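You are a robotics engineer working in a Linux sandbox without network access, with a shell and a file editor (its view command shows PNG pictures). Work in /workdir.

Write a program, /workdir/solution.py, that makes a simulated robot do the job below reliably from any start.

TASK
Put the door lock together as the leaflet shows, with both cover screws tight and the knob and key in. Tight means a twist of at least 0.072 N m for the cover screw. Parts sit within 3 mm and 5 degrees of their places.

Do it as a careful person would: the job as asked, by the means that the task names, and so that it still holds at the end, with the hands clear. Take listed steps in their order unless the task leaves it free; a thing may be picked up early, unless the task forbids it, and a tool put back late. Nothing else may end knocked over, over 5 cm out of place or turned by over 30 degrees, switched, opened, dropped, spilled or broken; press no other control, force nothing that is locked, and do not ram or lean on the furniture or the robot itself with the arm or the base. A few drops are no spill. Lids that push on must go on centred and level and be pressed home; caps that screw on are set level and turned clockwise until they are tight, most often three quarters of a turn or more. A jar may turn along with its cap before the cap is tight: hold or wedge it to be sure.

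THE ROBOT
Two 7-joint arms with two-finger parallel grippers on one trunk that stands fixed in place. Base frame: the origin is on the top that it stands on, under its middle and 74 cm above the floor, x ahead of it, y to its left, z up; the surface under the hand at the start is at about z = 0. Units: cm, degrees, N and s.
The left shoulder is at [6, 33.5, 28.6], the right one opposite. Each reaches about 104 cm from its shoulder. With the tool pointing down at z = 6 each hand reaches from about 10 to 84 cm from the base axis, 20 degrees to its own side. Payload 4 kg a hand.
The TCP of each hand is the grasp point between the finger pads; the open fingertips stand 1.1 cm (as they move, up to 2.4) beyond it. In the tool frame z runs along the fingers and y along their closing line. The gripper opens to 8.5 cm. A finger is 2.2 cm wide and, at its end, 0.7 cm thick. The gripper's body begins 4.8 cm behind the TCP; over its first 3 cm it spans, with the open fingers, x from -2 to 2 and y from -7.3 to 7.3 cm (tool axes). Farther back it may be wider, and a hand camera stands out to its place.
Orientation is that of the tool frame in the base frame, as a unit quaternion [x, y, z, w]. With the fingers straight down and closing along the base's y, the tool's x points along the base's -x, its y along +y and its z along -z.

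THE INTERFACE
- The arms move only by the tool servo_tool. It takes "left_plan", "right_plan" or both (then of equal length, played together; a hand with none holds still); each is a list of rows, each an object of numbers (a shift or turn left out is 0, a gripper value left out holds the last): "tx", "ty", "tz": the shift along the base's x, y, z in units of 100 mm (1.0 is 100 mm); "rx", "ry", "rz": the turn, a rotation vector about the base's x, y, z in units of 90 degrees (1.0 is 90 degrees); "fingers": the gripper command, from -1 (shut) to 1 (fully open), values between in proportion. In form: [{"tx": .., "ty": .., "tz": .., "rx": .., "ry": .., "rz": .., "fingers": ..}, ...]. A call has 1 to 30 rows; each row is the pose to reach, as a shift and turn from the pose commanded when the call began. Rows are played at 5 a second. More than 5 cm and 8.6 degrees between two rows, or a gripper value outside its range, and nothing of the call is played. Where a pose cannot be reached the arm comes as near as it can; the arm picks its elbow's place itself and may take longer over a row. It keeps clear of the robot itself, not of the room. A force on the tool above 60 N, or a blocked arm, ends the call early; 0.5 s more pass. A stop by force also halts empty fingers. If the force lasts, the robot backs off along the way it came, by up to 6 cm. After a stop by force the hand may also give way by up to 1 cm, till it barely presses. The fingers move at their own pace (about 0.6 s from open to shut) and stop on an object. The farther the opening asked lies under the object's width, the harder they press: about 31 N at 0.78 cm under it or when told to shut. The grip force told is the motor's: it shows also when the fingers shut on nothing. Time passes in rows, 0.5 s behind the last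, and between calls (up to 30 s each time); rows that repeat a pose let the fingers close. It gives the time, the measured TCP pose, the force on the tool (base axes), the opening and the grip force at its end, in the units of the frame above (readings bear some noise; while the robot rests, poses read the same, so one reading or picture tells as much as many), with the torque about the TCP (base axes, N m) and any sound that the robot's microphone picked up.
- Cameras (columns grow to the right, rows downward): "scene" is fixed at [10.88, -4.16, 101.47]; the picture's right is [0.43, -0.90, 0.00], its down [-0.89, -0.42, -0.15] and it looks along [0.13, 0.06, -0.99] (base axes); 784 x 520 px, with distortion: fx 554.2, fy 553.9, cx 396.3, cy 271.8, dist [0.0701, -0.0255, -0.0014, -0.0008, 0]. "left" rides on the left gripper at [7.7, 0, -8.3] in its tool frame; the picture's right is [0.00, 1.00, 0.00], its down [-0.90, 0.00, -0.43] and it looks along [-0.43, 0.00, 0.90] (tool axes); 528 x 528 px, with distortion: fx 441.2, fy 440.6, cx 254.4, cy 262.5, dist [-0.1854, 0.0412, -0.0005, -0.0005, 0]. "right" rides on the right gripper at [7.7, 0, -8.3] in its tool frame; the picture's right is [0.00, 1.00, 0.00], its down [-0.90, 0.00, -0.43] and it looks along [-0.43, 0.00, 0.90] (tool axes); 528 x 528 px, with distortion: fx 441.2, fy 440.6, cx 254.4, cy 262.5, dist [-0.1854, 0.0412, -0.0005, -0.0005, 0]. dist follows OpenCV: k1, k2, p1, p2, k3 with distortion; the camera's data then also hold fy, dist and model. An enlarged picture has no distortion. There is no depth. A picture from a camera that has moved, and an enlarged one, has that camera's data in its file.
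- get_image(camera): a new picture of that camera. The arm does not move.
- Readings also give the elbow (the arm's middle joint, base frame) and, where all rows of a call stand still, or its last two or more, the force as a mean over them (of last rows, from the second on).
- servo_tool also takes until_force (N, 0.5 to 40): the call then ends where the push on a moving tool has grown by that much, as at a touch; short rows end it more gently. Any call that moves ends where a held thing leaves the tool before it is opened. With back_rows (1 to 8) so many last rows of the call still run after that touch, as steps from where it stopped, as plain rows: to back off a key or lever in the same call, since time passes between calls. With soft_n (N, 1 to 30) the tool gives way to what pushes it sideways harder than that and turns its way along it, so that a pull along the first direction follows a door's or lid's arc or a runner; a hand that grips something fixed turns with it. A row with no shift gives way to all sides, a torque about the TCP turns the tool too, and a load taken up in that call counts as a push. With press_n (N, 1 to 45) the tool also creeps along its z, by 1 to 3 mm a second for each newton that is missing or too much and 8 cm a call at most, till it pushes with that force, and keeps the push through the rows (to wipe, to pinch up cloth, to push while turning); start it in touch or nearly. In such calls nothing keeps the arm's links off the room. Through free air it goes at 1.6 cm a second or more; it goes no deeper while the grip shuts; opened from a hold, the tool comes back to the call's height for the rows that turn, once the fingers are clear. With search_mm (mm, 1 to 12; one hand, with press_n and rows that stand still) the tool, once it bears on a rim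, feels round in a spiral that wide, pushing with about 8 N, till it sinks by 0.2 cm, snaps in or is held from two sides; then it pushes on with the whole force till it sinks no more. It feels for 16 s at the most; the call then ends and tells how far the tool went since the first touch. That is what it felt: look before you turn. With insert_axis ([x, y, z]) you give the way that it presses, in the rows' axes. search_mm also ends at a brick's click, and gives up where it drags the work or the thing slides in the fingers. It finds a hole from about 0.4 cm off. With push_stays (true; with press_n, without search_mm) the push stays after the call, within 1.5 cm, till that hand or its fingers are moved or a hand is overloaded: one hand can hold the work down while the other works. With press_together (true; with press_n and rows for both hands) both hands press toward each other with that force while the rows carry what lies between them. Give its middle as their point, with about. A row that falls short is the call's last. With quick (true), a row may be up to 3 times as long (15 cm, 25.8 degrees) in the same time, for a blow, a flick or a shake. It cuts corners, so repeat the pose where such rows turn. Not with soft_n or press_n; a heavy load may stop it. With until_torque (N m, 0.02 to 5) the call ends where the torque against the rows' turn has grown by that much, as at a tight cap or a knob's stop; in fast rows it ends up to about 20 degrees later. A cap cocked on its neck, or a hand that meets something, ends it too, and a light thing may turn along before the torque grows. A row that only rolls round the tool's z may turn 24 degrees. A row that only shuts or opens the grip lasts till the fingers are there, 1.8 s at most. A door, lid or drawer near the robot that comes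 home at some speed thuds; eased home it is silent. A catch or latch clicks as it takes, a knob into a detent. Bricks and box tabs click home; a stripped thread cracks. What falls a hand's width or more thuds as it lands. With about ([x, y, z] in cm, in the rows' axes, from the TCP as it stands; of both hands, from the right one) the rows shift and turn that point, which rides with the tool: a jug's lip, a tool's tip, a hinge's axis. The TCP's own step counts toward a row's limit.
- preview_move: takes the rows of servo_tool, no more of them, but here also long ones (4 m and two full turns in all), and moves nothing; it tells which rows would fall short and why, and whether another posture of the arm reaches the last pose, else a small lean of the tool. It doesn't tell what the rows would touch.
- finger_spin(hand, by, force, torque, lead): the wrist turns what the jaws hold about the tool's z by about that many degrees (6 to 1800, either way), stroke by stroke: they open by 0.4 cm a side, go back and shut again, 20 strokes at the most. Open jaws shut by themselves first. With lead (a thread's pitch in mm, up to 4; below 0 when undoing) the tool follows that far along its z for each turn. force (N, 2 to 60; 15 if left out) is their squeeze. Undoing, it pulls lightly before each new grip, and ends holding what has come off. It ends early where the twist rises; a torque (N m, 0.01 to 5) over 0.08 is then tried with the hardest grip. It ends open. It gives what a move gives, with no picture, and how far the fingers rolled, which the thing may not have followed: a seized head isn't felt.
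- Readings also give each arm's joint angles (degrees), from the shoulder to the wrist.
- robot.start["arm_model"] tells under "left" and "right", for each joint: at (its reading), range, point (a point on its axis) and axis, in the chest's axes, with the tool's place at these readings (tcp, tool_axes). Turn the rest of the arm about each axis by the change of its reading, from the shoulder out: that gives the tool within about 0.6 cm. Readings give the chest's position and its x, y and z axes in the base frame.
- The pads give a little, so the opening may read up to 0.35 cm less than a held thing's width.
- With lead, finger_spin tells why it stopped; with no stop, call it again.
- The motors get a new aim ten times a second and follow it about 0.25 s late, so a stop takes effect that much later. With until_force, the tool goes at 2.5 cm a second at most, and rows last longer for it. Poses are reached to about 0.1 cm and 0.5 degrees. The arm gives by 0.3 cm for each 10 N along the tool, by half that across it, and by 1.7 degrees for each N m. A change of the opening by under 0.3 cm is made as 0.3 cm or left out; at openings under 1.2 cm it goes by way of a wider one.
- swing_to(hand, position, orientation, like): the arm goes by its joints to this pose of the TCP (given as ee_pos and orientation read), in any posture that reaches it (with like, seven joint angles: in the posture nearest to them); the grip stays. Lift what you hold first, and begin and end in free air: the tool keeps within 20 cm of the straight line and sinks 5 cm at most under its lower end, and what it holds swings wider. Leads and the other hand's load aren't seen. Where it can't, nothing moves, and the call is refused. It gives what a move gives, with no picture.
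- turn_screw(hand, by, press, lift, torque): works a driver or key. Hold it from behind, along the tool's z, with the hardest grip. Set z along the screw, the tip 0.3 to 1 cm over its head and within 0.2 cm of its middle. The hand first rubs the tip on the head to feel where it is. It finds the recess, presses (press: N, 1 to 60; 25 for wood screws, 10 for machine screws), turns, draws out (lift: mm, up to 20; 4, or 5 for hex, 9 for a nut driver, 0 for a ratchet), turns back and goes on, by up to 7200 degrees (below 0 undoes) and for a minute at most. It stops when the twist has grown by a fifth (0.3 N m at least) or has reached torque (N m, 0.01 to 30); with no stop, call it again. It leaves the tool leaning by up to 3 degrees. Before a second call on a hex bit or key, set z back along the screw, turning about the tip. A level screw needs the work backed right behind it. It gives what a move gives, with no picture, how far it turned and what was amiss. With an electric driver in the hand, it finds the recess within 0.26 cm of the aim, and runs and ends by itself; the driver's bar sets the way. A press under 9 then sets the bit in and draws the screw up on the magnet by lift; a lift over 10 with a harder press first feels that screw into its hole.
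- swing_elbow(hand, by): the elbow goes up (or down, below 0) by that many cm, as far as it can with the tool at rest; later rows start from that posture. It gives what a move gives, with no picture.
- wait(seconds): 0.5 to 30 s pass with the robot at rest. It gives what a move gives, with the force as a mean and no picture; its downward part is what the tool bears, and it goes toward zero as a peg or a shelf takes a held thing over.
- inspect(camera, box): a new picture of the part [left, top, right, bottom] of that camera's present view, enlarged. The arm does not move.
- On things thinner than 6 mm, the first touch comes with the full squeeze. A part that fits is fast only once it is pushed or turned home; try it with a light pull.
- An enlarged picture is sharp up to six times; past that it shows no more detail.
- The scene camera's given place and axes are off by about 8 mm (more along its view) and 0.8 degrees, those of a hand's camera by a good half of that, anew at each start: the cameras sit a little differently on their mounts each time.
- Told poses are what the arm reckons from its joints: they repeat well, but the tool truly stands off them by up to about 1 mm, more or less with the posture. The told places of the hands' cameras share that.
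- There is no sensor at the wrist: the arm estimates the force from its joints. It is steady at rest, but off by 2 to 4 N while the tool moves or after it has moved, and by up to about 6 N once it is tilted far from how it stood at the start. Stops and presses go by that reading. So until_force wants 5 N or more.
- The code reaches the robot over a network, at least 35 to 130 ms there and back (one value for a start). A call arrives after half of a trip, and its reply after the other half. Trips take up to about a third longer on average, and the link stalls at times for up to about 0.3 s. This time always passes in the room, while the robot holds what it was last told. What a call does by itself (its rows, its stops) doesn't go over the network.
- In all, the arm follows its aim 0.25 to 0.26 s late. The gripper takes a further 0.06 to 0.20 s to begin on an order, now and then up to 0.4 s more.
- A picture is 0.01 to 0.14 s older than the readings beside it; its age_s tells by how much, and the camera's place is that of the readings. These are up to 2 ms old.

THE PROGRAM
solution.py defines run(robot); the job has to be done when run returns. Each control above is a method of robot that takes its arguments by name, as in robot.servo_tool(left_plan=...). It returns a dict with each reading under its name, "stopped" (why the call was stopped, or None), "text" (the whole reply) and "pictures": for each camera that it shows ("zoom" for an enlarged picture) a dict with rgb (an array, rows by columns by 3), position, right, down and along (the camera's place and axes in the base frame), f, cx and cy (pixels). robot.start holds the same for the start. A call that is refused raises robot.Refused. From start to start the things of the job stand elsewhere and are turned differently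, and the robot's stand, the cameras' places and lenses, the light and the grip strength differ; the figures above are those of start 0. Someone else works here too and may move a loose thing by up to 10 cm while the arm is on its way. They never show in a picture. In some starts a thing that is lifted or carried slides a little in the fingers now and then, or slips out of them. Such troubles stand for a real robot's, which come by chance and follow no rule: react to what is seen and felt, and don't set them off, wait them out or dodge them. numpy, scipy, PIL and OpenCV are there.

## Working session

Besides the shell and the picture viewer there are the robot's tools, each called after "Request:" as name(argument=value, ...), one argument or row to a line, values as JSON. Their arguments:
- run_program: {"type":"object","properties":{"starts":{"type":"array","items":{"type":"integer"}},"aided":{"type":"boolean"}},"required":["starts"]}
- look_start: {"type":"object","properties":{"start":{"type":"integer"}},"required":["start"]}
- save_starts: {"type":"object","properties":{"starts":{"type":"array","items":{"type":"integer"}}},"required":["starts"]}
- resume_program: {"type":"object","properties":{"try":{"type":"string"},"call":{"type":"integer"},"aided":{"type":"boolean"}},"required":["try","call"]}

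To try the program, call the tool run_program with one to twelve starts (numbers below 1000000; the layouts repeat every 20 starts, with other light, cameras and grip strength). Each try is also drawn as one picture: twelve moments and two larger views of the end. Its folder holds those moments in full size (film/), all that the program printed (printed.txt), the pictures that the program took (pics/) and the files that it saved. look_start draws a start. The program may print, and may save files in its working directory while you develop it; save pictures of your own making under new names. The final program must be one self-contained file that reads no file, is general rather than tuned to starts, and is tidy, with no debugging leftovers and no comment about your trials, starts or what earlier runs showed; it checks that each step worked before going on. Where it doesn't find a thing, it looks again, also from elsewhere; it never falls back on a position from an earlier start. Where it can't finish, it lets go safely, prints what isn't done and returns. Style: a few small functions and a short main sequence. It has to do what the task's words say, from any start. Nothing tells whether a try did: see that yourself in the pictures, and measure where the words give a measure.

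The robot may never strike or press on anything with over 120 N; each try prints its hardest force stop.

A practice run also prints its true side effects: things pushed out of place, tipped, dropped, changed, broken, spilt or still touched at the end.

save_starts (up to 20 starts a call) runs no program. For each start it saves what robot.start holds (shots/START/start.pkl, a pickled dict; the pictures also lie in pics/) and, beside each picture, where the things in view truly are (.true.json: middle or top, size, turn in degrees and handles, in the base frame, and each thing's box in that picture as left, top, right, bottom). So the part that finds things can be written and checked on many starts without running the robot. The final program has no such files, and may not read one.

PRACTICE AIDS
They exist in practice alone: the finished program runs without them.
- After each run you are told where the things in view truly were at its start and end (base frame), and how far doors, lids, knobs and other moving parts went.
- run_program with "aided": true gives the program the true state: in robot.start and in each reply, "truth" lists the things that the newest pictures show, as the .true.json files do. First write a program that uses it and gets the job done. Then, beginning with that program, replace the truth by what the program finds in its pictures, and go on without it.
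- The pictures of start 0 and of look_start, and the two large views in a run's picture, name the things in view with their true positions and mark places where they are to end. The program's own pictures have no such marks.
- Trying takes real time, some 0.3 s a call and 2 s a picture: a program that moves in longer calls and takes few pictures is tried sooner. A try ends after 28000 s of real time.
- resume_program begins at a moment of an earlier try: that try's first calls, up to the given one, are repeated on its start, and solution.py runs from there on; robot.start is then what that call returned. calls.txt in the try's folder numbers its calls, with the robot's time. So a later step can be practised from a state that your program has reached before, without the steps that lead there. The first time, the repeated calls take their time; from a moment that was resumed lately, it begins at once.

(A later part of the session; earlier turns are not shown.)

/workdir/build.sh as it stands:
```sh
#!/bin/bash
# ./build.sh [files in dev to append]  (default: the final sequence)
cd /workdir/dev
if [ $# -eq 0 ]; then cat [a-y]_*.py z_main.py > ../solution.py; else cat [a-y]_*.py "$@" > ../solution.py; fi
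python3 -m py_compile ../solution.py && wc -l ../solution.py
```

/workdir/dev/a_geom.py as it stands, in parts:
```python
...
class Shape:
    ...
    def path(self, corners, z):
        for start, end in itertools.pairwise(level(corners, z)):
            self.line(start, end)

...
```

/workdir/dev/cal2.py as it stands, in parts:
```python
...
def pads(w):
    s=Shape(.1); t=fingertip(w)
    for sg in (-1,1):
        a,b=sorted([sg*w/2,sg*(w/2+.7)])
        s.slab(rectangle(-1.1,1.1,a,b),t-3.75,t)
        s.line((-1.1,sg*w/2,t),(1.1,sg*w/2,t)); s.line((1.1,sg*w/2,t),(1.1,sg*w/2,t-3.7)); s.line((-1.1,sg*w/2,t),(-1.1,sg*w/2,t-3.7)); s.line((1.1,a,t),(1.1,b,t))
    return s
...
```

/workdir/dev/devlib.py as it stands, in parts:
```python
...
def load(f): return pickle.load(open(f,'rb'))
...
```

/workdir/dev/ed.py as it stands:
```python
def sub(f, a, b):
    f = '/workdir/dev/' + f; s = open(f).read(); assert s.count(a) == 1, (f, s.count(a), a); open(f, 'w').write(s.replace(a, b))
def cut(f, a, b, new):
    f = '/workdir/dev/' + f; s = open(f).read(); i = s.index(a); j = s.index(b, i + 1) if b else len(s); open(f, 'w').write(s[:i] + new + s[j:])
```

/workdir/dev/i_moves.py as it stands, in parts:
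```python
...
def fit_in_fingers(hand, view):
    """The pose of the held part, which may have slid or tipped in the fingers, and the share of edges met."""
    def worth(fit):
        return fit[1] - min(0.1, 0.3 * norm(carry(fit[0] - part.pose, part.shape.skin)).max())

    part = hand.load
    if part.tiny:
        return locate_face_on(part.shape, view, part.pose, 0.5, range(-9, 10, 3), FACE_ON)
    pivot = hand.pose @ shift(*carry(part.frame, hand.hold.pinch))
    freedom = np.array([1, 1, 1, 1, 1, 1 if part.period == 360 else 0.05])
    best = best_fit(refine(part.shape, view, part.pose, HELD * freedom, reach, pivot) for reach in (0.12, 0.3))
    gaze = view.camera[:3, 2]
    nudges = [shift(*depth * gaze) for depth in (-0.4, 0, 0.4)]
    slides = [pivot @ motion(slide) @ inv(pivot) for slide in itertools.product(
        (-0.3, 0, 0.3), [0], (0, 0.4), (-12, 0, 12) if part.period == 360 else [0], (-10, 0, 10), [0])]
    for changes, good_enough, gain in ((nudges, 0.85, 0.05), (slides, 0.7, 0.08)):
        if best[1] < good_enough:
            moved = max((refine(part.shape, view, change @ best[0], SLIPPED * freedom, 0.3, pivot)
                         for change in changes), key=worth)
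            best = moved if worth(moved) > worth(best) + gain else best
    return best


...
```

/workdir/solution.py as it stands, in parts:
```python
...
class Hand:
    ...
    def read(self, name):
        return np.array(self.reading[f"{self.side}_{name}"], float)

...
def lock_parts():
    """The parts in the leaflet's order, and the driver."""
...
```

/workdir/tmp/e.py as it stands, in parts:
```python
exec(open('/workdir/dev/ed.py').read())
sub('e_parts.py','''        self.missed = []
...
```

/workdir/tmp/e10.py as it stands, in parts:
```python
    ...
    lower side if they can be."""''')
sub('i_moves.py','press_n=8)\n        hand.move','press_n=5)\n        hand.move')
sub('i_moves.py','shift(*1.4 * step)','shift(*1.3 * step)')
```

View /workdir/tmp/m.png

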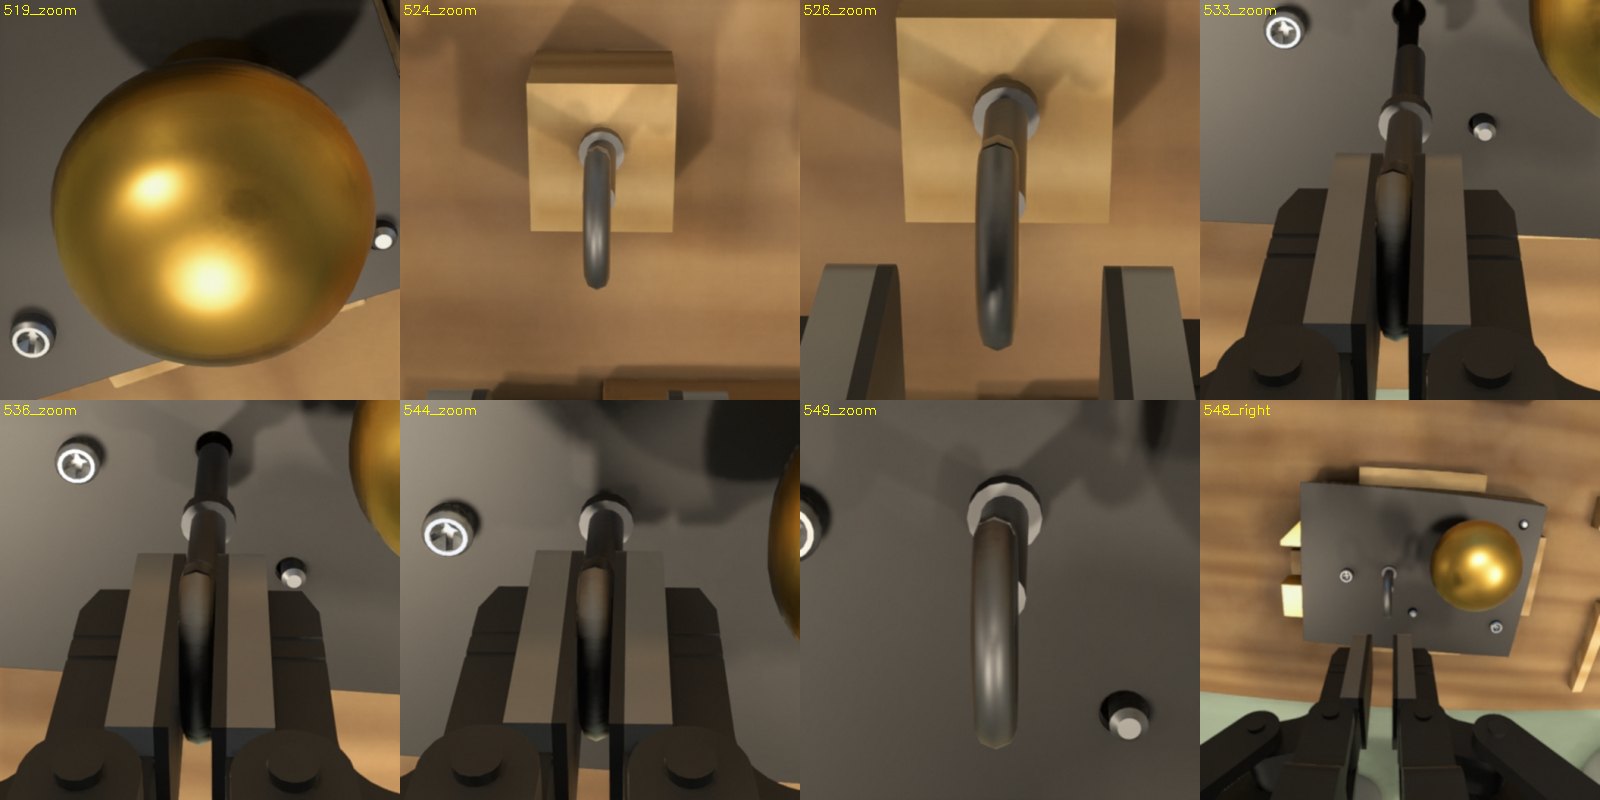

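```bash
cd /workdir && sed -n 120,190p dev/e_parts.py; cat > tmp/keyyaw.py <<'E'
import json,glob,numpy as np,os
for d in sorted(glob.glob('runs/069_*')+glob.glob('runs/066_*')):
    fs=sorted([f for f in glob.glob(d+'/pics/*.json') if f.endswith('left.json') or f.endswith('right.json')],key=lambda f:int(os.path.basename(f).split('_')[0]))
    out=[]
    for f in fs[-4:]:
        j=json.load(open(f)); r=j['right']
        out.append('%s %.1f'%(os.path.basename(f)[:-5],(np.degrees(np.arctan2(r[1],r[0]))+90+45)%90-45))
    print(d[5:],out)
E
timeout 60 python3 tmp/keyyaw.py
```

```text
def lock_parts():
    """The parts in the leaflet's order, and the driver."""
    all_round, along, skewed = range(0, 360, 20), (0, 180), (0, 25, 155, 180, 205, 335)
    corner_on = [turn + off for turn in range(45, 360, 90) for off in (0, -20, 20)]
    on_side = functools.partial(Hold, yaws=along, axis=2)
    lengthwise = functools.partial(on_side, (0, 0, 1.1), 2.2, 0.33, leans=(0, 12, -12, 24, -24, 33, -33), low=True)
    by_the_ends = [Hold((0, 1.65, 0.15), 5.1, depth, leans=[0], axis=1, least_tilt=tilt, inset=off, rough=True)
                   for depth, tilt in ((0.45, 0), (0.05, 15), (-0.1, 15), (-0.25, 45)) for off in (0, -0.6, 0.6)]
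    parts = [Part("dead bolt", bolt_shape(), shift(*PIVOT, FLOOR),
                  [Hold((0, 8.95, 1.24), 2.58, 0.44),
                   *(Hold((0, y, 0.15), 1.98, 0.14, leans=[0], low=True, rough=True) for y in (4.9, 0.8)),
                   Hold((0, 0, 0.15), 1.98, 0.14, leans=(15, -15, 25, -25, 35, -35), low=True, rough=3),
                   *(Hold((0, y, 0.84), 2.58, depth, along, axis=1, least_tilt=60, rough=True)
                     for y, depth in ((6.8, 0.6), (8.95, 0))),
                   Hold((0, 8.95, 0.44), 2.58, 0.44, roll=180, rough=True),
                   Hold((0, 7.4, 1.9), 2.58, 0.6, roll=-90, rough=True)],
                  rests=[np.eye(4), pose((0, 0, 1.68), pitch=180), pose((0, 0, 1.29), pitch=90),
                         pose((0, 0, 1.29), pitch=-90), pose((0, 0, 9.2), roll=-90)])]
    parts += [Part(f"lever {n}", lever_shape(), shift(*PIVOT, FLOOR + 0.17 + 0.3 * n),
                   [Hold((0, 2.3, 0.15), 2.2, 0.42), Hold((0, 2.3, 0.15), 2.2, 0.14, leans=[0], low=True),
                    Hold((0, 1.65, 0.15), 5.1, 0.14, along, leans=[0], low=True, rough=True), *by_the_ends,
                    *(Hold((0, y, 0.15), 2.2, 0.14, leans=[0], low=True, rough=2) for y in (0.8, 4)),
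                    *(Hold((0, 1.65, 0.15), 5.1, 0.14, leans=[0], axis=1, inset=off, low=True, rough=3)
                      for off in (-0.3, 0.3, -0.6, 0.6))],
                   home=shift(x, 31.05, 0.8), drop=0.4) for n, x in enumerate((4.4, -1.8, -8), 1)]
    parts += [Part("follower", follower_shape(), shift(*HUB, 0.05),
                   [Hold((0, 0, 1.7), 1.8, 0.5, all_round), on_side((0, 0, 1.65), 1.8, 0.6, rough=True),
                    *(on_side((0, 0, z), 1.8, 0.3, yaws=skewed, leans=(0, 20, -20), inset=inset, rough=3)
                      for z in (1.5, 0.9) for inset in (0, 0.7)),
                    on_side((0, 0, 1.22), 2.45, 0.2, yaws=(90, 270), rough=3)],
                   rests=[np.eye(4), *(pose((0, 0, 0.93), pitch=90) @ pose(yaw=roll) for roll in (-26, 90, 206))]),
              Part("latch", latch_shape(), shift(HUB[0], -1.96, FLOOR),
                   [Hold((0, 3.65, 0.62), 0.68, 0.35), Hold((0, 0.8, 0.7), 3.72, 0.35, rough=True),
                    Hold((0, 8.8, 1.2), 1.7, 0.6, rough=True)],
                   way_in=[(0.15, -0.8, 1.5), (0.05, -0.1, 1.5), (0, 0, 1.4)]),
              Part("cover", cover_shape(), shift(z=RIM),
                   [Hold((*HUB, 0.85), 2.58, 0.45, (heading(HUB) + 90, heading(HUB) + 270))],
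                   home=shift(-6, -19.5, 1.2))]
    parts += [Part(f"screw {n}", screw_shape(), shift(*hole, 1.2),
                   [on_side((0, 0, 2.06), 0.9, 0.44, low=True),
                    on_side((0, 0, 1.96), 1.2, 0.43, yaws=(25, 155, 205, 335), low=True, rough=True),
                    lengthwise(yaws=(70, 90, 110, 250, 270, 290), rough=True),
                    lengthwise(yaws=(40, 55, 125, 140, 220, 235, 305, 320), rough=2),
                    on_side((0, 0, 0.5), 0.5, 0.25, yaws=skewed, leans=(0, 20, -20, 33, -33), low=True, rough=3),
                    *(lengthwise(yaws=all_round, leans=leans, inset=inset, rough=3 + round(inset * 2))
                      for leans, inset in (([0], 0.7), ([10, -10], 1.3), ([22, -22], 0.7), ([20, -20], 1.15)))],
                   period=20, rests=[pose((0, 0, 0.21), pitch=82.7)], drop=0.85, play=(0.5, 0.9))
              for n, hole in enumerate(SCREW_HOLES, 1)]
    parts += [Part("knob", knob_shape(), shift(*HUB, 0.45),
                   [Hold((0, 0, 6), 4.8, 1.4, corner_on, leans=(-10, -20, -30, 0)),
                    on_side((0, 0, 6), 4.8, 1.3), Hold((0, 0, 2.3), 0.8, 0.7, range(0, 360, 90), roll=180, rough=True)],
                   period=90, home=shift(13.5, -4.5, 0.3),
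                   rests=[np.eye(4), pose((0, 0, 7.7), pitch=180),
                          *(pose((0, 0, 0.47), pitch=72) @ pose(yaw=roll) for roll in range(0, 90, 15))]),
              Part("key", key_shape(), shift(*KEYHOLE, 0.05),
                   [Hold((0, 0, 6.05), 0.42, 1.0, along), on_side((0, 0, 6.05), 2.52, 0.2, low=True),
                    Hold((0, 0, 6.05), 2.52, 0.4, rough=True),
                    *(on_side((0, 0, z), width, 0.3, low=True, rough=True) for z, width in ((3.9, 0.6), (2.65, 0.9)))],
                   home=shift(13.7, 4, 0.2), rests=[pose((0, 0, 0.6), roll=side * 94) for side in (1, -1)]),
              Part("driver", driver_shape(), DRIVER_HOME,
                   [Hold((0, 0, 20.2), 4.2, 1.7, [180], leans=[0]), on_side((0, 0, 18), 4.2, 1.2),
                    *(on_side((0, 0, z), 4.2, 0.8, rough=True) for z in (15, 19))], home=DRIVER_HOME,
                   rests=[np.eye(4), *(pose((0, 0, 2.1), pitch=90) @ pose(yaw=roll) for roll in (0, 90, 270))])]
    return {part.name: part for part in parts}
066_start111 ['478_left 0.1', '488_right 0.2', '495_left -0.1', '502_right 0.1']
066_start112 ['562_right -1.9', '566_right -1.9', '570_right -1.9', '577_right 33.4']
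066_start113 ['471_left -0.6', '474_left 0.0', '478_left 0.5', '482_left 0.5']
066_start114 ['578_right -1.6', '581_right -2.0', '585_right -1.9', '589_right -1.4']
066_start115 ['526_left -2.6', '529_left -1.7', '535_left -1.6', '539_left -1.6']
066_start116 ['750_right -2.1', '753_right -1.0', '757_right -1.0', '761_right -1.0']
066_start117 ['492_right -1.5', '495_right -1.5', '499_right -1.5', '503_right -1.5']
066_start118 ['479_left -1.1', '482_left -1.0', '486_left -1.0', '490_left -1.0']
066_start119 ['353_left 0.1', '358_left 29.1', '376_left 0.1', '381_left 29.3']
066_start120 ['465_left -0.5', '468_left -0.9', '472_left -0.9', '476_left -0.9']
066_start121 ['489_right -1.3', '492_right -1.3', '499_right -0.6', '503_right -0.6']
069_start122 ['496_left -1.3', '499_left -1.3', '503_left -1.4', '507_left -1.4']
069_start123 ['547_right -1.6', '550_right -1.6', '555_right -1.1', '559_right -1.1']
069_start124 ['522_right -2.2', '525_right -2.1', '529_right -2.1', '534_right -2.1']
069_start125 ['499_right -1.8', '502_right -1.4', '506_right -0.9', '510_right -0.9']
069_start126 ['554_right -2.5', '557_right -3.0', '561_right -3.0', '565_right -3.0']
069_start127 ['514_left -2.5', '518_left -2.5', '522_left -3.0', '528_left 36.4']
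069_start128 ['532_right 0.5', '535_right 1.7', '543_right 2.0', '548_right 2.5']
069_start129 ['524_left -1.3', '528_left -1.8', '532_left -1.8', '536_left -1.8']
069_start130 ['516_right -0.9', '519_right -0.9', '523_right -0.5', '527_right -0.5']
069_start131 ['524_left -1.8', '527_left -1.8', '531_left -2.7', '535_left -2.7']
069_start132 ['538_right -1.4', '541_right -2.4', '545_right -1.9', '549_right -1.9']
```

```bash
cd /workdir && cp -r dev tmp/dev_bak13 && cd dev && timeout 60 python3 - <<'E'
exec(open('/workdir/dev/ed.py').read())
sub('i_moves.py','''    """The pose of the held part, which may have slid or tipped in the fingers, and the share of edges met."""
''','''    """The pose of the held part, which may have slid or tipped in the fingers, and the share of edges met.
    What is thin and held by its faces cannot turn between the pads."""
''')
sub('i_moves.py','''1 if part.period == 360 else 0.05])''','''1 if part.period == 360 and hand.hold.width > 0.5 else 0.05])''')
E
cd .. && ./build.sh && diff tmp/final_069.py solution.py; awk 'length>120' solution.py | wc -l; grep -n "def refine" -A32 solution.py; timeout 100 python3 -c "
import solution as s
for p in s.lock_parts().values():
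    print(p.name,p.period,p.tiny,sorted({h.width for h in p.holds}))"
```

```text
2078 ../solution.py
1698c1698,1699
<     """The pose of the held part, which may have slid or tipped in the fingers, and the share of edges met."""
---
>     """The pose of the held part, which may have slid or tipped in the fingers, and the share of edges met.
>     What is thin and held by its faces cannot turn between the pads."""
1706c1707
<     freedom = np.array([1, 1, 1, 1, 1, 1 if part.period == 360 else 0.05])
---
>     freedom = np.array([1, 1, 1, 1, 1, 1 if part.period == 360 and hand.hold.width > 0.5 else 0.05])
0
410:def refine(shape, view, frame, doubt, reach=0.2, pivot=None):
411-    """Moves a shape onto the edges in the picture; doubt is the spread to expect of its shift and turn about the
412-    pivot. Returns the pose and the share of the visible edges that it meets."""
413-    pivot = shift(*carry(frame, shape.middle)) if pivot is None else pivot
414-    from_pivot, values, doubt = inv(pivot) @ frame, np.zeros(6), np.array(doubt, float)
415-    scale = view.scale(pivot[:3, 3])
416-    for span in np.maximum(np.geomspace(reach, 0.75 * shape.tolerance, 9) * scale, 1.5):
417-        frame, *nudged = (pivot @ motion(values + nudge) @ from_pivot for nudge in 1e-3 * np.eye(7, 6, -1))
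418-        points, at, normals, _ = view.edges(shape, frame)
419-        if len(points) < 12:
420-            return frame, 0.0
421-        offsets, worth = view.nearest_edges(at, normals, span)
422-        rates = 1e3 * np.array([((view.pixels(points, other) - at) * normals).sum(axis=1) for other in nudged])
423-        weights = balance(normals)
424-        pull = rates * 60 * weights * worth / (1 + (offsets / (0.35 * span)) ** 2) ** 2 / (0.33 * span) ** 2
425-        values += np.linalg.solve(pull @ rates.T + np.diag(doubt ** -2), pull @ offsets - values / doubt ** 2)
426-    met = (worth > 0.2) & (np.abs(offsets) < max(shape.tolerance * scale, 1.0))
427-    shown = min(1, len(points) / max(25, 0.12 * len(shape.lines)))
428-    return pivot @ motion(values) @ from_pivot, shown * weights[met].sum()
429-
430-
431-def best_fit(fits):
432-    return max(fits, key=lambda fit: fit[1])
433-
434-
435-def locate(shape, view, starts, radius, turns, doubt):
436-    """Searches around each of the starts and refines what it finds: the best pose and its share."""
437-    cell = min(0.1, shape.radius / 25)
438-    found = [search(shape, view, start, radius, turns, cell)[0][1] for start in starts]
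439-    return best_fit(refine(shape, view, frame, doubt, max(2 * cell, 0.1)) for frame in found)
440-
441-
442-def locate_face_on(shape, view, frame, radius, turns, doubt):
dead bolt 360 False [1.98, 2.58]
lever 1 360 False [2.2, 5.1]
lever 2 360 False [2.2, 5.1]
lever 3 360 False [2.2, 5.1]
follower 360 False [1.8, 2.45]
latch 360 False [0.68, 1.7, 3.72]
cover 360 False [2.58]
screw 1 20 True [0.5, 0.9, 1.2, 2.2]
screw 2 20 True [0.5, 0.9, 1.2, 2.2]
knob 90 False [0.8, 4.8]
key 360 False [0.42, 0.6, 0.9, 2.52]
driver 360 False [4.2]
```

Request:
run_program(
  starts=[133,134,135,136,137,138,139,140,141,142,143],
)

```text
start 133: the program ran to its end; ended at 863 s after 475 calls; force stops 0; side effects: none; picture: runs/070_start133/film.png
truly, at the start (base frame, cm): dead bolt middle [14.1, 11.6, 1.3], turned -92.0 degrees; lock lever middle [21.0, 31.2, 2.0], turned -90.0 degrees; lock lever middle [27.2, 31.2, 2.0], turned -90.0 degrees; lock lever middle [33.4, 31.2, 2.0], turned -90.0 degrees; latch follower middle [28.9, 21.9, 2.2], turned 171.0 degrees; spring latch middle [27.8, 37.1, 1.9], turned 179.0 degrees; lock cover middle [23.0, -21.0, 2.9], turned -90.0 degrees; door knob middle [40.9, -10.3, 4.8], turned -47.0 degrees; door key middle [42.7, 2.5, 4.8], turned -90.0 degrees; cover screw middle [36.1, -25.3, 1.3], turned 79.0 degrees; cover screw middle [44.1, -19.2, 1.3], turned -9.0 degrees; electric cross screwdriver middle [41.9, -26.5, 16.9], turned -90.0 degrees; way bar (green end pushed in: it drives in; red: o middle [41.4, -26.5, 11.8], slid to 0.5 (shut -0.5, open 0.5); lock leaflet middle [59.0, -1.4, 13.3], turned -90.0 degrees; electric cross screwdriver shaft middle [42.0, -26.5, 6.5], turned to -0.0 degrees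 (shut 0.0, open 360.0); tool block middle [42.0, -26.5, 4.5], turned -90.0 degrees
truly, at the end (base frame, cm): dead bolt middle [26.7, 2.7, 2.3], turned -91.0 degrees; lock lever middle [26.6, 0.3, 2.6], turned -92.0 degrees; spring latch middle [31.5, 0.8, 2.3], turned -91.0 degrees; lock cover middle [29.0, -1.4, 4.0], turned -92.0 degrees; door knob middle [31.4, -4.2, 5.1], turned -91.0 degrees; door key middle [29.3, 0.3, 4.7], turned -92.0 degrees; cover screw middle [29.1, 3.0, 2.8], turned 40.0 degrees; cover screw middle [25.9, -7.2, 2.8], turned 21.0 degrees; orange gym shorts middle [44.5, -59.1, 4.1], its own corners (two of the hem, then the upper outer ends) [[48.2, -61.3, 0.6], [47.4, -53.1, 0.6], [47.0, -51.6, 3.2], [55.6, -60.2, 1.9]], the middle of its top edge [45.9, -52.1, 7.6], 17% lying open; washing tub middle [43.5, -57.5, 5.0], turned -90.0 degrees; cross screwdriver middle [29.0, -36.5, 2.5], turned 0.0 degrees; electric cross screwdriver middle [41.8, -26.5, 16.9], turned -90.0 degrees
truly, parts that move: way bar (green end pushed in: it drives in; red: o slides from -5 (shut) to 5 (open) mm: 5 at the start, 5 to 5 on the way, 5 at the end; electric cross screwdriver shaft turns from 0 (shut) to 360 (open) degrees: -0 at the start, -4665.5 to 0.1 on the way, -4665.5 at the end
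The lock is put together.

start 134: the program ran to its end; ended at 854 s after 523 calls; force stops 0; side effects: none; picture: runs/070_start134/film.png
truly, at the start (base frame, cm): dead bolt middle [19.0, 1.3, 1.6], turned 66.0 degrees; lock lever middle [26.0, 16.2, 2.0], turned -90.0 degrees; lock lever middle [32.2, 16.2, 2.0], turned -90.0 degrees; lock lever middle [38.4, 16.2, 2.0], turned -90.0 degrees; latch follower middle [34.8, 7.3, 2.2], turned -46.0 degrees; spring latch middle [47.5, 3.5, 1.9], turned -90.0 degrees; lock cover middle [28.0, -36.0, 2.9], turned -90.0 degrees; door knob middle [46.7, -25.8, 4.8], turned 77.0 degrees; door key middle [47.7, -12.5, 4.8], turned -90.0 degrees; cover screw middle [51.6, -15.0, 1.3], turned 2.0 degrees; cover screw middle [53.2, -4.7, 0.3], turned 35.0 degrees; electric cross screwdriver middle [46.9, -41.5, 16.9], turned -90.0 degrees; way bar (green end pushed in: it drives in; red: o middle [46.4, -41.5, 11.8], slid to 0.5 (shut -0.5, open 0.5); tool block middle [47.0, -41.5, 4.5], turned -90.0 degrees; lock leaflet middle [64.3, -19.4, 13.3], turned -90.0 degrees; cross screwdriver middle [34.0, -51.5, 2.5], turned 0.0 degrees
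truly, at the end (base frame, cm): dead bolt middle [31.6, -12.4, 2.3], turned -91.0 degrees; lock lever middle [31.7, -14.8, 2.6], turned -91.0 degrees; lock lever middle [31.7, -14.8, 2.3], turned -91.0 degrees; lock lever middle [31.7, -14.8, 2.0], turned -91.0 degrees; latch follower middle [36.3, -19.3, 2.3], turned -91.0 degrees; spring latch middle [36.5, -14.3, 2.3], turned -91.0 degrees; lock cover middle [34.1, -16.5, 4.0], turned -92.0 degrees; door knob middle [36.3, -19.2, 5.1], turned 89.0 degrees; door key middle [34.4, -14.7, 4.7], turned -92.0 degrees; cover screw middle [30.9, -22.2, 2.8], turned -86.0 degrees; cover screw middle [34.1, -12.0, 2.8], turned 14.0 degrees; cross screwdriver middle [34.0, -51.5, 2.5], turned 0.0 degrees; electric cross screwdriver middle [46.7, -41.5, 16.9], turned -90.0 degrees; way bar (green end pushed in: it drives in; red: o middle [46.3, -41.5, 11.8], slid to 0.5 (shut -0.5, open 0.5); washing tub middle [48.5, -72.5, 5.0], turned -90.0 degrees; orange gym shorts middle [49.5, -74.1, 4.1], its own corners (two of the hem, then the upper outer ends) [[53.2, -76.3, 0.6], [52.4, -68.1, 0.6], [52.0, -66.6, 3.2], [60.6, -75.2, 1.9]], the middle of its top edge [50.9, -67.1, 7.6], 17% lying open
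truly, parts that move: way bar (green end pushed in: it drives in; red: o slides from -5 (shut) to 5 (open) mm: 5 at the start, 5 to 5 on the way, 5 at the end; electric cross screwdriver shaft turns from 0 (shut) to 360 (open) degrees: 0 at the start, -4683 to 0 on the way, -4683 at the end
The lock is put together.

start 135: the program ran to its end; ended at 808 s after 516 calls; force stops 0; side effects: none; picture: runs/070_start135/film.png
truly, at the start (base frame, cm): dead bolt middle [23.7, 14.0, 1.9], turned 13.0 degrees; lock lever middle [26.0, 26.2, 2.0], turned -90.0 degrees; lock lever middle [32.2, 26.2, 2.0], turned -90.0 degrees; lock lever middle [38.4, 26.2, 2.0], turned -90.0 degrees; latch follower middle [32.8, 33.8, 2.2], turned -109.0 degrees; spring latch middle [38.2, 15.2, 1.9], turned 88.0 degrees; lock cover middle [28.0, -26.0, 2.9], turned -90.0 degrees; door knob middle [49.5, -19.7, 4.8], turned -108.0 degrees; door key middle [47.7, -2.5, 4.8], turned -90.0 degrees; cover screw middle [36.3, -23.9, 1.3], turned 24.0 degrees; cover screw middle [36.6, 6.2, 1.3], turned 53.0 degrees; electric cross screwdriver middle [46.9, -31.5, 16.9], turned -90.0 degrees; way bar (green end pushed in: it drives in; red: o middle [46.4, -31.5, 11.8], slid to 0.5 (shut -0.5, open 0.5); electric cross screwdriver shaft middle [47.0, -31.5, 6.5], turned to -0.0 degrees (shut 0.0, open 360.0); lock leaflet middle [63.7, -6.5, 13.3], turned -90.0 degrees; lock case middle [34.0, -6.5, 2.5], turned -90.0 degrees
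truly, at the end (base frame, cm): dead bolt middle [31.7, -2.4, 2.3], turned -91.0 degrees; lock lever middle [31.6, -4.9, 2.6], turned -91.0 degrees; lock lever middle [31.6, -4.9, 2.3], turned -91.0 degrees; lock lever middle [31.7, -4.8, 2.0], turned -91.0 degrees; latch follower middle [36.4, -9.3, 2.3], turned -91.0 degrees; spring latch middle [36.5, -4.2, 2.3], turned -91.0 degrees; lock cover middle [34.0, -6.6, 4.0], turned -92.0 degrees; door knob middle [36.4, -9.2, 5.1], turned -92.0 degrees; door key middle [34.4, -4.8, 4.7], turned -91.0 degrees; cover screw middle [30.9, -12.3, 2.8], turned -72.0 degrees; cover screw middle [34.1, -2.0, 2.8], turned -17.0 degrees; orange gym shorts middle [49.5, -64.1, 4.1], its own corners (two of the hem, then the upper outer ends) [[53.2, -66.3, 0.6], [52.4, -58.1, 0.6], [52.0, -56.6, 3.2], [60.6, -65.2, 1.9]], the middle of its top edge [50.9, -57.1, 7.6], 17% lying open; washing tub middle [48.5, -62.5, 5.0], turned -90.0 degrees; cross screwdriver middle [34.0, -41.5, 2.5], turned 0.0 degrees; electric cross screwdriver middle [46.7, -31.5, 16.9], turned -90.0 degrees; way bar (green end pushed in: it drives in; red: o middle [46.3, -31.5, 11.8], slid to 0.5 (shut -0.5, open 0.5)
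truly, parts that move: way bar (green end pushed in: it drives in; red: o slides from -5 (shut) to 5 (open) mm: 5 at the start, 5 to 5 on the way, 5 at the end; electric cross screwdriver shaft turns from 0 (shut) to 360 (open) degrees: -0 at the start, -4578.8 to -0 on the way, -4578.8 at the end
The lock is put together.

start 136: the program ran to its end; ended at 838 s after 538 calls; force stops 0; side effects: none; picture: runs/070_start136/film.png
truly, at the start (base frame, cm): dead bolt middle [18.6, 14.0, 1.9], turned 101.0 degrees; lock lever middle [21.0, 26.2, 2.0], turned -90.0 degrees; lock lever middle [27.2, 26.2, 2.0], turned -90.0 degrees; lock lever middle [33.4, 26.2, 2.0], turned -90.0 degrees; latch follower middle [35.1, 19.5, 2.2], turned 81.0 degrees; spring latch middle [35.0, 35.9, 1.6], turned -137.0 degrees; lock cover middle [23.0, -26.0, 2.9], turned -90.0 degrees; door knob middle [44.4, -20.6, 4.8], turned -23.0 degrees; door key middle [42.7, -2.5, 4.8], turned -90.0 degrees; cover screw middle [38.6, 0.5, 1.3], turned -63.0 degrees; cover screw middle [33.4, -32.6, 1.3], turned -116.0 degrees; electric cross screwdriver middle [41.9, -31.5, 16.9], turned -90.0 degrees; way bar (green end pushed in: it drives in; red: o middle [41.4, -31.5, 11.8], slid to 0.5 (shut -0.5, open 0.5); tool block middle [42.0, -31.5, 4.5], turned -90.0 degrees; lock leaflet middle [58.7, -6.5, 13.3], turned -90.0 degrees; lock work board middle [31.5, -6.5, 2.3], turned -90.0 degrees
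truly, at the end (base frame, cm): dead bolt middle [26.7, -2.4, 2.3], turned -92.0 degrees; lock lever middle [26.6, -4.8, 2.6], turned -92.0 degrees; spring latch middle [31.4, -4.3, 2.3], turned -91.0 degrees; lock cover middle [29.0, -6.5, 4.0], turned -91.0 degrees; door knob middle [31.4, -9.3, 5.2], turned -1.0 degrees; door key middle [29.3, -4.8, 4.7], turned -92.0 degrees; cover screw middle [29.1, -2.0, 2.8], turned 140.0 degrees; cover screw middle [25.9, -12.2, 2.8], turned -150.0 degrees; orange gym shorts middle [44.5, -64.1, 4.1], its own corners (two of the hem, then the upper outer ends) [[48.2, -66.3, 0.6], [47.4, -58.1, 0.6], [47.0, -56.6, 3.2], [55.6, -65.2, 1.9]], the middle of its top edge [45.9, -57.1, 7.6], 17% lying open; washing tub middle [43.5, -62.5, 5.0], turned -90.0 degrees; cross screwdriver middle [29.0, -41.5, 2.5], turned 0.0 degrees; electric cross screwdriver middle [42.1, -31.3, 16.9], turned -90.0 degrees; way bar (green end pushed in: it drives in; red: o middle [41.6, -31.3, 11.9], slid to 0.5 (shut -0.5, open 0.5)
truly, parts that move: way bar (green end pushed in: it drives in; red: o slides from -5 (shut) to 5 (open) mm: 5 at the start, 5 to 5 on the way, 5 at the end; electric cross screwdriver shaft turns from 0 (shut) to 360 (open) degrees: -0 at the start, -4656 to 0.1 on the way, -4656 at the end
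The lock is put together.

start 137: the program ran to its end; ended at 751 s after 523 calls; force stops 0; side effects: none; picture: runs/070_start137/film.png
truly, at the start (base frame, cm): dead bolt middle [25.9, 11.2, 1.9], turned 132.0 degrees; lock lever middle [26.0, 21.2, 2.0], turned -90.0 degrees; lock lever middle [32.2, 21.2, 2.0], turned -90.0 degrees; lock lever middle [38.4, 21.2, 2.0], turned -90.0 degrees; latch follower middle [42.8, 12.5, 2.2], turned 15.0 degrees; spring latch middle [49.5, 21.7, 1.9], turned 23.0 degrees; lock cover middle [28.0, -31.0, 2.9], turned -90.0 degrees; door knob middle [49.5, -21.3, 4.8], turned -121.0 degrees; door key middle [47.7, -7.5, 4.8], turned -90.0 degrees; cover screw middle [36.8, -38.2, 1.3], turned 179.0 degrees; cover screw middle [41.5, -19.9, 1.3], turned 98.0 degrees; electric cross screwdriver middle [46.9, -36.5, 16.9], turned -90.0 degrees; way bar (green end pushed in: it drives in; red: o middle [46.4, -36.5, 11.8], slid to 0.5 (shut -0.5, open 0.5); electric cross screwdriver shaft middle [47.0, -36.5, 6.5], turned to -0.0 degrees (shut 0.0, open 360.0); tool block middle [47.0, -36.5, 4.5], turned -90.0 degrees; lock leaflet middle [63.7, -11.5, 13.3], turned -90.0 degrees
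truly, at the end (base frame, cm): dead bolt middle [31.7, -7.4, 2.3], turned -91.0 degrees; lock lever middle [31.7, -9.8, 2.6], turned -91.0 degrees; lock lever middle [31.6, -9.8, 2.3], turned -91.0 degrees; lock lever middle [31.7, -9.8, 2.0], turned -91.0 degrees; latch follower middle [36.4, -14.2, 2.3], turned -91.0 degrees; spring latch middle [36.5, -9.2, 2.3], turned -91.0 degrees; lock cover middle [34.1, -11.4, 4.0], turned -91.0 degrees; door knob middle [36.4, -14.1, 5.2], turned -91.0 degrees; door key middle [34.5, -9.7, 4.7], turned -91.0 degrees; cover screw middle [30.9, -17.2, 2.8], turned -179.0 degrees; cover screw middle [34.1, -7.0, 2.8], turned 3.0 degrees; cross screwdriver middle [34.0, -46.5, 2.5], turned 0.0 degrees; washing tub middle [48.5, -67.5, 5.0], turned -90.0 degrees; orange gym shorts middle [49.5, -69.1, 4.1], its own corners (two of the hem, then the upper outer ends) [[53.2, -71.3, 0.6], [52.4, -63.1, 0.6], [52.0, -61.6, 3.2], [60.6, -70.2, 1.9]], the middle of its top edge [50.9, -62.1, 7.6], 17% lying open; electric cross screwdriver middle [46.7, -36.4, 16.9], turned -90.0 degrees; way bar (green end pushed in: it drives in; red: o middle [46.3, -36.4, 11.8], slid to 0.5 (shut -0.5, open 0.5)
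truly, parts that move: way bar (green end pushed in: it drives in; red: o slides from -5 (shut) to 5 (open) mm: 5 at the start, 5 to 5 on the way, 5 at the end; electric cross screwdriver shaft turns from 0 (shut) to 360 (open) degrees: -0 at the start, -4686.7 to -0 on the way, -4686.7 at the end
The lock is put together.

start 138: the program ran to its end; ended at 741 s after 466 calls; force stops 0; side effects: none; picture: runs/070_start138/film.png
truly, at the start (base frame, cm): dead bolt middle [21.7, 15.7, 1.9], turned 88.0 degrees; lock lever middle [26.0, 26.1, 2.0], turned -90.0 degrees; lock lever middle [32.2, 26.1, 2.0], turned -90.0 degrees; lock lever middle [38.4, 26.1, 2.0], turned -90.0 degrees; latch follower middle [33.0, 19.5, 2.2], turned -70.0 degrees; spring latch middle [36.9, 14.8, 1.9], turned 0.0 degrees; lock cover middle [28.0, -26.0, 2.9], turned -90.0 degrees; door knob middle [47.1, 5.6, 4.8], turned 152.0 degrees; door key middle [47.7, -2.5, 4.8], turned -90.0 degrees; cover screw middle [43.9, -1.5, 1.3], turned 18.0 degrees; cover screw middle [42.4, -14.9, 1.3], turned 122.0 degrees; electric cross screwdriver middle [46.9, -31.5, 16.9], turned -90.0 degrees; way bar (green end pushed in: it drives in; red: o middle [46.4, -31.5, 11.8], slid to 0.5 (shut -0.5, open 0.5); lock leaflet middle [63.7, -6.5, 13.3], turned -90.0 degrees; lock case middle [34.0, -6.5, 2.5], turned -90.0 degrees; lock work board middle [36.5, -6.5, 2.3], turned -90.0 degrees
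truly, at the end (base frame, cm): dead bolt middle [31.6, -2.3, 2.3], turned -91.0 degrees; lock lever middle [31.7, -4.8, 2.6], turned -92.0 degrees; latch follower middle [36.3, -9.2, 2.3], turned -92.0 degrees; spring latch middle [36.5, -4.3, 2.3], turned -91.0 degrees; lock cover middle [34.0, -6.4, 4.0], turned -91.0 degrees; door knob middle [36.3, -9.1, 5.2], turned 178.0 degrees; door key middle [34.4, -4.7, 4.7], turned -92.0 degrees; cover screw middle [30.9, -12.2, 2.8], turned -131.0 degrees; cover screw middle [34.1, -2.0, 2.8], turned 6.0 degrees; orange gym shorts middle [49.5, -64.1, 4.1], its own corners (two of the hem, then the upper outer ends) [[53.2, -66.3, 0.6], [52.4, -58.1, 0.6], [52.0, -56.6, 3.2], [60.6, -65.2, 1.9]], the middle of its top edge [50.9, -57.1, 7.6], 17% lying open; washing tub middle [48.5, -62.5, 5.0], turned -90.0 degrees; cross screwdriver middle [34.0, -41.5, 2.5], turned 0.0 degrees; electric cross screwdriver middle [46.8, -31.4, 16.9], turned -90.0 degrees; way bar (green end pushed in: it drives in; red: o middle [46.4, -31.5, 11.8], slid to 0.5 (shut -0.5, open 0.5)
truly, parts that move: way bar (green end pushed in: it drives in; red: o slides from -5 (shut) to 5 (open) mm: 5 at the start, 5 to 5 on the way, 5 at the end; electric cross screwdriver shaft turns from 0 (shut) to 360 (open) degrees: 0 at the start, -4636.5 to 0.2 on the way, -4636.5 at the end
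The lock is put together.

start 139: the program ran to its end; ended at 727 s after 438 calls; force stops 0; side effects: none; picture: runs/070_start139/film.png
truly, at the start (base frame, cm): dead bolt middle [10.9, 8.4, 0.9], turned -103.0 degrees; lock lever middle [21.0, 31.2, 2.0], turned -90.0 degrees; lock lever middle [27.2, 31.2, 2.0], turned -90.0 degrees; lock lever middle [33.4, 31.2, 2.0], turned -90.0 degrees; latch follower middle [41.8, 31.9, 2.2], turned 12.0 degrees; spring latch middle [38.0, 18.4, 1.9], turned 94.0 degrees; lock cover middle [23.0, -21.0, 2.9], turned -90.0 degrees; door knob middle [40.5, -14.3, 4.8], turned 48.0 degrees; door key middle [42.7, 2.5, 4.8], turned -90.0 degrees; cover screw middle [46.8, -3.8, 1.3], turned 7.0 degrees; cover screw middle [31.6, 11.0, 1.3], turned -75.0 degrees; electric cross screwdriver middle [41.9, -26.5, 16.9], turned -90.0 degrees; way bar (green end pushed in: it drives in; red: o middle [41.4, -26.5, 11.8], slid to 0.5 (shut -0.5, open 0.5); lock leaflet middle [58.7, -1.5, 13.3], turned -90.0 degrees; electric cross screwdriver shaft middle [42.0, -26.5, 6.5], turned to -0.0 degrees (shut 0.0, open 360.0); tool block middle [42.0, -26.5, 4.5], turned -90.0 degrees
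truly, at the end (base frame, cm): dead bolt middle [26.7, 2.7, 2.3], turned -91.0 degrees; lock lever middle [26.7, 0.2, 2.6], turned -91.0 degrees; spring latch middle [31.4, 0.7, 2.3], turned -91.0 degrees; lock cover middle [29.1, -1.4, 4.0], turned -91.0 degrees; door knob middle [31.3, -4.1, 5.2], turned 88.0 degrees; door key middle [29.4, 0.4, 4.7], turned -90.0 degrees; cover screw middle [25.9, -7.2, 2.8], turned -91.0 degrees; cover screw middle [29.1, 3.0, 2.8], turned 121.0 degrees; orange gym shorts middle [44.5, -59.1, 4.1], its own corners (two of the hem, then the upper outer ends) [[48.2, -61.3, 0.6], [47.4, -53.1, 0.6], [47.0, -51.6, 3.2], [55.6, -60.2, 1.9]], the middle of its top edge [45.9, -52.1, 7.6], 17% lying open; washing tub middle [43.5, -57.5, 5.0], turned -90.0 degrees; cross screwdriver middle [29.0, -36.5, 2.5], turned 0.0 degrees; electric cross screwdriver middle [41.7, -26.4, 16.9], turned -90.0 degrees
truly, parts that move: way bar (green end pushed in: it drives in; red: o slides from -5 (shut) to 5 (open) mm: 5 at the start, 5 to 5 on the way, 5 at the end; electric cross screwdriver shaft turns from 0 (shut) to 360 (open) degrees: -0 at the start, -4687.1 to -0 on the way, -4687.1 at the end
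The lock is put together.

start 140: the program ran to its end; ended at 666 s after 440 calls; force stops 0; side effects: none; picture: runs/070_start140/film.png
truly, at the start (base frame, cm): dead bolt middle [18.0, 10.4, 1.5], turned 49.0 degrees; lock lever middle [26.0, 26.2, 2.0], turned -90.0 degrees; lock lever middle [32.2, 26.2, 2.0], turned -90.0 degrees; lock lever middle [38.4, 26.2, 2.0], turned -90.0 degrees; latch follower middle [42.3, 14.5, 2.2], turned -79.0 degrees; spring latch middle [47.5, 13.5, 1.9], turned -90.0 degrees; lock cover middle [28.0, -26.0, 2.9], turned -90.0 degrees; door knob middle [47.5, -11.0, 5.1], turned -90.0 degrees; door key middle [47.7, -2.5, 4.8], turned -90.0 degrees; cover screw middle [41.4, -15.6, 1.3], turned 35.0 degrees; cover screw middle [45.8, -21.2, 1.3], turned 51.0 degrees; electric cross screwdriver middle [46.9, -31.5, 16.9], turned -90.0 degrees; way bar (green end pushed in: it drives in; red: o middle [46.4, -31.5, 11.8], slid to 0.5 (shut -0.5, open 0.5); tool block middle [47.0, -31.5, 4.5], turned -90.0 degrees; lock leaflet middle [63.7, -6.5, 13.3], turned -90.0 degrees; lock work board middle [36.5, -6.5, 2.3], turned -90.0 degrees
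truly, at the end (base frame, cm): dead bolt middle [31.7, -2.4, 2.3], turned -91.0 degrees; lock lever middle [31.6, -4.7, 2.6], turned -91.0 degrees; spring latch middle [36.5, -4.3, 2.3], turned -91.0 degrees; lock cover middle [34.1, -6.5, 4.0], turned -91.0 degrees; door knob middle [36.4, -9.2, 5.2], turned -91.0 degrees; door key middle [34.4, -4.7, 4.7], turned -91.0 degrees; cover screw middle [34.1, -2.0, 2.8], turned 10.0 degrees; cover screw middle [30.9, -12.2, 2.8], turned -80.0 degrees; orange gym shorts middle [49.5, -64.1, 4.1], its own corners (two of the hem, then the upper outer ends) [[53.2, -66.3, 0.6], [52.4, -58.1, 0.6], [52.0, -56.6, 3.2], [60.6, -65.2, 1.9]], the middle of its top edge [50.9, -57.1, 7.6], 17% lying open; washing tub middle [48.5, -62.5, 5.0], turned -90.0 degrees; cross screwdriver middle [34.0, -41.5, 2.5], turned 0.0 degrees; electric cross screwdriver middle [46.8, -31.4, 16.9], turned -90.0 degrees; way bar (green end pushed in: it drives in; red: o middle [46.4, -31.4, 11.8], slid to 0.5 (shut -0.5, open 0.5)
truly, parts that move: way bar (green end pushed in: it drives in; red: o slides from -5 (shut) to 5 (open) mm: 5 at the start, 5 to 5 on the way, 5 at the end; electric cross screwdriver shaft turns from 0 (shut) to 360 (open) degrees: -0 at the start, -4667.2 to -0 on the way, -4667.2 at the end
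The lock is put together.

start 141: the program ran to its end; ended at 769 s after 481 calls; force stops 0; side effects: none; picture: runs/070_start141/film.png
truly, at the start (base frame, cm): dead bolt middle [10.8, 6.6, 1.3], turned -140.0 degrees; lock lever middle [21.0, 26.2, 2.0], turned -90.0 degrees; lock lever middle [27.2, 26.2, 2.0], turned -90.0 degrees; lock lever middle [33.4, 26.2, 2.0], turned -90.0 degrees; latch follower middle [39.1, 15.2, 2.2], turned -91.0 degrees; spring latch middle [42.4, 26.9, 1.9], turned 130.0 degrees; lock cover middle [23.0, -26.0, 2.9], turned -90.0 degrees; door knob middle [42.5, -11.0, 5.1], turned -90.0 degrees; door key middle [42.7, -2.5, 4.8], turned -90.0 degrees; cover screw middle [44.0, -20.7, 1.3], turned -30.0 degrees; cover screw middle [34.6, 5.0, 1.3], turned -85.0 degrees; electric cross screwdriver middle [41.9, -31.5, 16.9], turned -90.0 degrees; way bar (green end pushed in: it drives in; red: o middle [41.4, -31.5, 11.8], slid to 0.5 (shut -0.5, open 0.5); lock case middle [29.0, -6.5, 2.5], turned -90.0 degrees; lock leaflet middle [58.7, -6.5, 13.3], turned -90.0 degrees; lock work board middle [31.5, -6.5, 2.3], turned -90.0 degrees
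truly, at the end (base frame, cm): dead bolt middle [26.7, -2.3, 2.3], turned -91.0 degrees; lock lever middle [26.7, -4.8, 2.6], turned -91.0 degrees; spring latch middle [31.4, -4.3, 2.3], turned -91.0 degrees; lock cover middle [29.0, -6.5, 4.0], turned -91.0 degrees; door knob middle [31.3, -9.2, 5.2], turned -91.0 degrees; door key middle [29.4, -4.7, 4.7], turned -91.0 degrees; cover screw middle [25.9, -12.2, 2.8], turned -120.0 degrees; cover screw middle [29.1, -2.0, 2.8], turned 126.0 degrees; orange gym shorts middle [44.5, -64.1, 4.1], its own corners (two of the hem, then the upper outer ends) [[48.2, -66.3, 0.6], [47.4, -58.1, 0.6], [47.0, -56.6, 3.2], [55.6, -65.2, 1.9]], the middle of its top edge [45.9, -57.1, 7.6], 17% lying open; washing tub middle [43.5, -62.5, 5.0], turned -90.0 degrees; cross screwdriver middle [29.0, -41.5, 2.5], turned 0.0 degrees; electric cross screwdriver middle [41.8, -31.5, 16.9], turned -90.0 degrees; way bar (green end pushed in: it drives in; red: o middle [41.4, -31.5, 11.8], slid to 0.5 (shut -0.5, open 0.5)
truly, parts that move: way bar (green end pushed in: it drives in; red: o slides from -5 (shut) to 5 (open) mm: 5 at the start, 5 to 5 on the way, 5 at the end; electric cross screwdriver shaft turns from 0 (shut) to 360 (open) degrees: -0 at the start, -4627.5 to -0 on the way, -4627.5 at the end
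The lock is put together.

start 142: the program ran to its end; ended at 688 s after 432 calls; force stops 0; side effects: none; picture: runs/070_start142/film.png
truly, at the start (base frame, cm): dead bolt middle [25.6, 14.7, 1.9], turned -130.0 degrees; lock lever middle [26.0, 31.2, 2.0], turned -90.0 degrees; lock lever middle [32.2, 31.2, 2.0], turned -90.0 degrees; lock lever middle [38.4, 31.2, 2.0], turned -90.0 degrees; latch follower middle [47.8, 29.4, 2.2], turned -110.0 degrees; spring latch middle [47.5, 18.5, 1.9], turned -90.0 degrees; lock cover middle [28.0, -21.0, 2.9], turned -90.0 degrees; door knob middle [36.8, 14.1, 4.8], turned 166.0 degrees; door key middle [47.7, 2.5, 4.8], turned -90.0 degrees; cover screw middle [51.2, -11.6, 1.3], turned 86.0 degrees; cover screw middle [47.9, -11.9, 1.3], turned -117.0 degrees; electric cross screwdriver middle [46.9, -26.5, 16.9], turned -90.0 degrees; way bar (green end pushed in: it drives in; red: o middle [46.4, -26.5, 11.8], slid to 0.5 (shut -0.5, open 0.5); lock leaflet middle [63.7, -1.5, 13.3], turned -90.0 degrees; lock work board middle [36.5, -1.5, 2.3], turned -90.0 degrees; lock case middle [34.0, -1.5, 2.5], turned -90.0 degrees
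truly, at the end (base frame, cm): dead bolt middle [31.7, 2.7, 2.3], turned -91.0 degrees; lock lever middle [31.6, 0.2, 2.6], turned -92.0 degrees; spring latch middle [36.4, 0.8, 2.3], turned -91.0 degrees; lock cover middle [34.0, -1.5, 4.0], turned -91.0 degrees; door knob middle [36.3, -4.1, 5.2], turned 89.0 degrees; door key middle [34.4, 0.4, 4.7], turned -91.0 degrees; cover screw middle [30.9, -7.2, 2.8], turned 87.0 degrees; cover screw middle [34.1, 3.0, 2.8], turned 124.0 degrees; orange gym shorts middle [49.5, -59.1, 4.1], its own corners (two of the hem, then the upper outer ends) [[53.2, -61.3, 0.6], [52.4, -53.1, 0.6], [52.0, -51.6, 3.2], [60.6, -60.2, 1.9]], the middle of its top edge [50.9, -52.1, 7.6], 17% lying open; washing tub middle [48.5, -57.5, 5.0], turned -90.0 degrees; cross screwdriver middle [34.0, -36.5, 2.5], turned 0.0 degrees
truly, parts that move: way bar (green end pushed in: it drives in; red: o slides from -5 (shut) to 5 (open) mm: 5 at the start, 5 to 5 on the way, 5 at the end; electric cross screwdriver shaft turns from 0 (shut) to 360 (open) degrees: 0 at the start, -4600.4 to 0 on the way, -4600.4 at the end
The lock is put together.

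start 143: the program ran to its end; ended at 1082 s after 641 calls; force stops 0; side effects: none; picture: runs/070_start143/film.png
truly, at the start (base frame, cm): dead bolt middle [16.0, -9.1, 0.9], turned -104.0 degrees; lock lever middle [26.0, 26.2, 2.0], turned -90.0 degrees; lock lever middle [32.2, 26.2, 2.0], turned -90.0 degrees; lock lever middle [38.4, 26.2, 2.0], turned -90.0 degrees; latch follower middle [36.7, 16.6, 2.2], turned -86.0 degrees; spring latch middle [45.1, 15.0, 1.9], turned -64.0 degrees; lock cover middle [28.0, -26.0, 2.9], turned -90.0 degrees; door knob middle [44.8, -14.9, 4.8], turned -108.0 degrees; door key middle [47.7, -2.5, 4.8], turned -90.0 degrees; cover screw middle [42.5, -20.5, 1.3], turned 40.0 degrees; cover screw middle [50.4, -18.1, 1.3], turned 30.0 degrees; electric cross screwdriver middle [46.9, -31.5, 16.9], turned -90.0 degrees; way bar (green end pushed in: it drives in; red: o middle [46.4, -31.5, 11.8], slid to 0.5 (shut -0.5, open 0.5); electric cross screwdriver shaft middle [47.0, -31.5, 6.5], turned to -0.0 degrees (shut 0.0, open 360.0); tool block middle [47.0, -31.5, 4.5], turned -90.0 degrees; lock case middle [34.0, -6.5, 2.5], turned -90.0 degrees
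truly, at the end (base frame, cm): dead bolt middle [31.7, -2.4, 2.3], turned -91.0 degrees; lock lever middle [31.6, -4.9, 2.6], turned -91.0 degrees; spring latch middle [36.4, -4.2, 2.3], turned -91.0 degrees; lock cover middle [33.9, -6.5, 4.0], turned -91.0 degrees; door knob middle [36.3, -9.2, 5.2], turned -90.0 degrees; door key middle [34.3, -4.7, 4.7], turned -90.0 degrees; cover screw middle [30.9, -12.2, 2.8], turned -156.0 degrees; cover screw middle [34.1, -2.0, 2.8], turned 0.0 degrees; orange gym shorts middle [49.5, -64.1, 4.1], its own corners (two of the hem, then the upper outer ends) [[53.2, -66.3, 0.6], [52.4, -58.1, 0.6], [52.0, -56.6, 3.2], [60.6, -65.2, 1.9]], the middle of its top edge [50.9, -57.1, 7.6], 17% lying open; washing tub middle [48.5, -62.5, 5.0], turned -90.0 degrees; cross screwdriver middle [34.0, -41.5, 2.5], turned 0.0 degrees; electric cross screwdriver middle [47.2, -31.6, 16.9], turned -90.0 degrees; way bar (green end pushed in: it drives in; red: o middle [46.5, -31.6, 11.9], slid to 0.5 (shut -0.5, open 0.5)
truly, parts that move: way bar (green end pushed in: it drives in; red: o slides from -5 (shut) to 5 (open) mm: 5 at the start, 5 to 5 on the way, 5 at the end; electric cross screwdriver shaft turns from 0 (shut) to 360 (open) degrees: -0 at the start, -4663.5 to 0.1 on the way, -4663.5 at the end
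The lock is put together.
```

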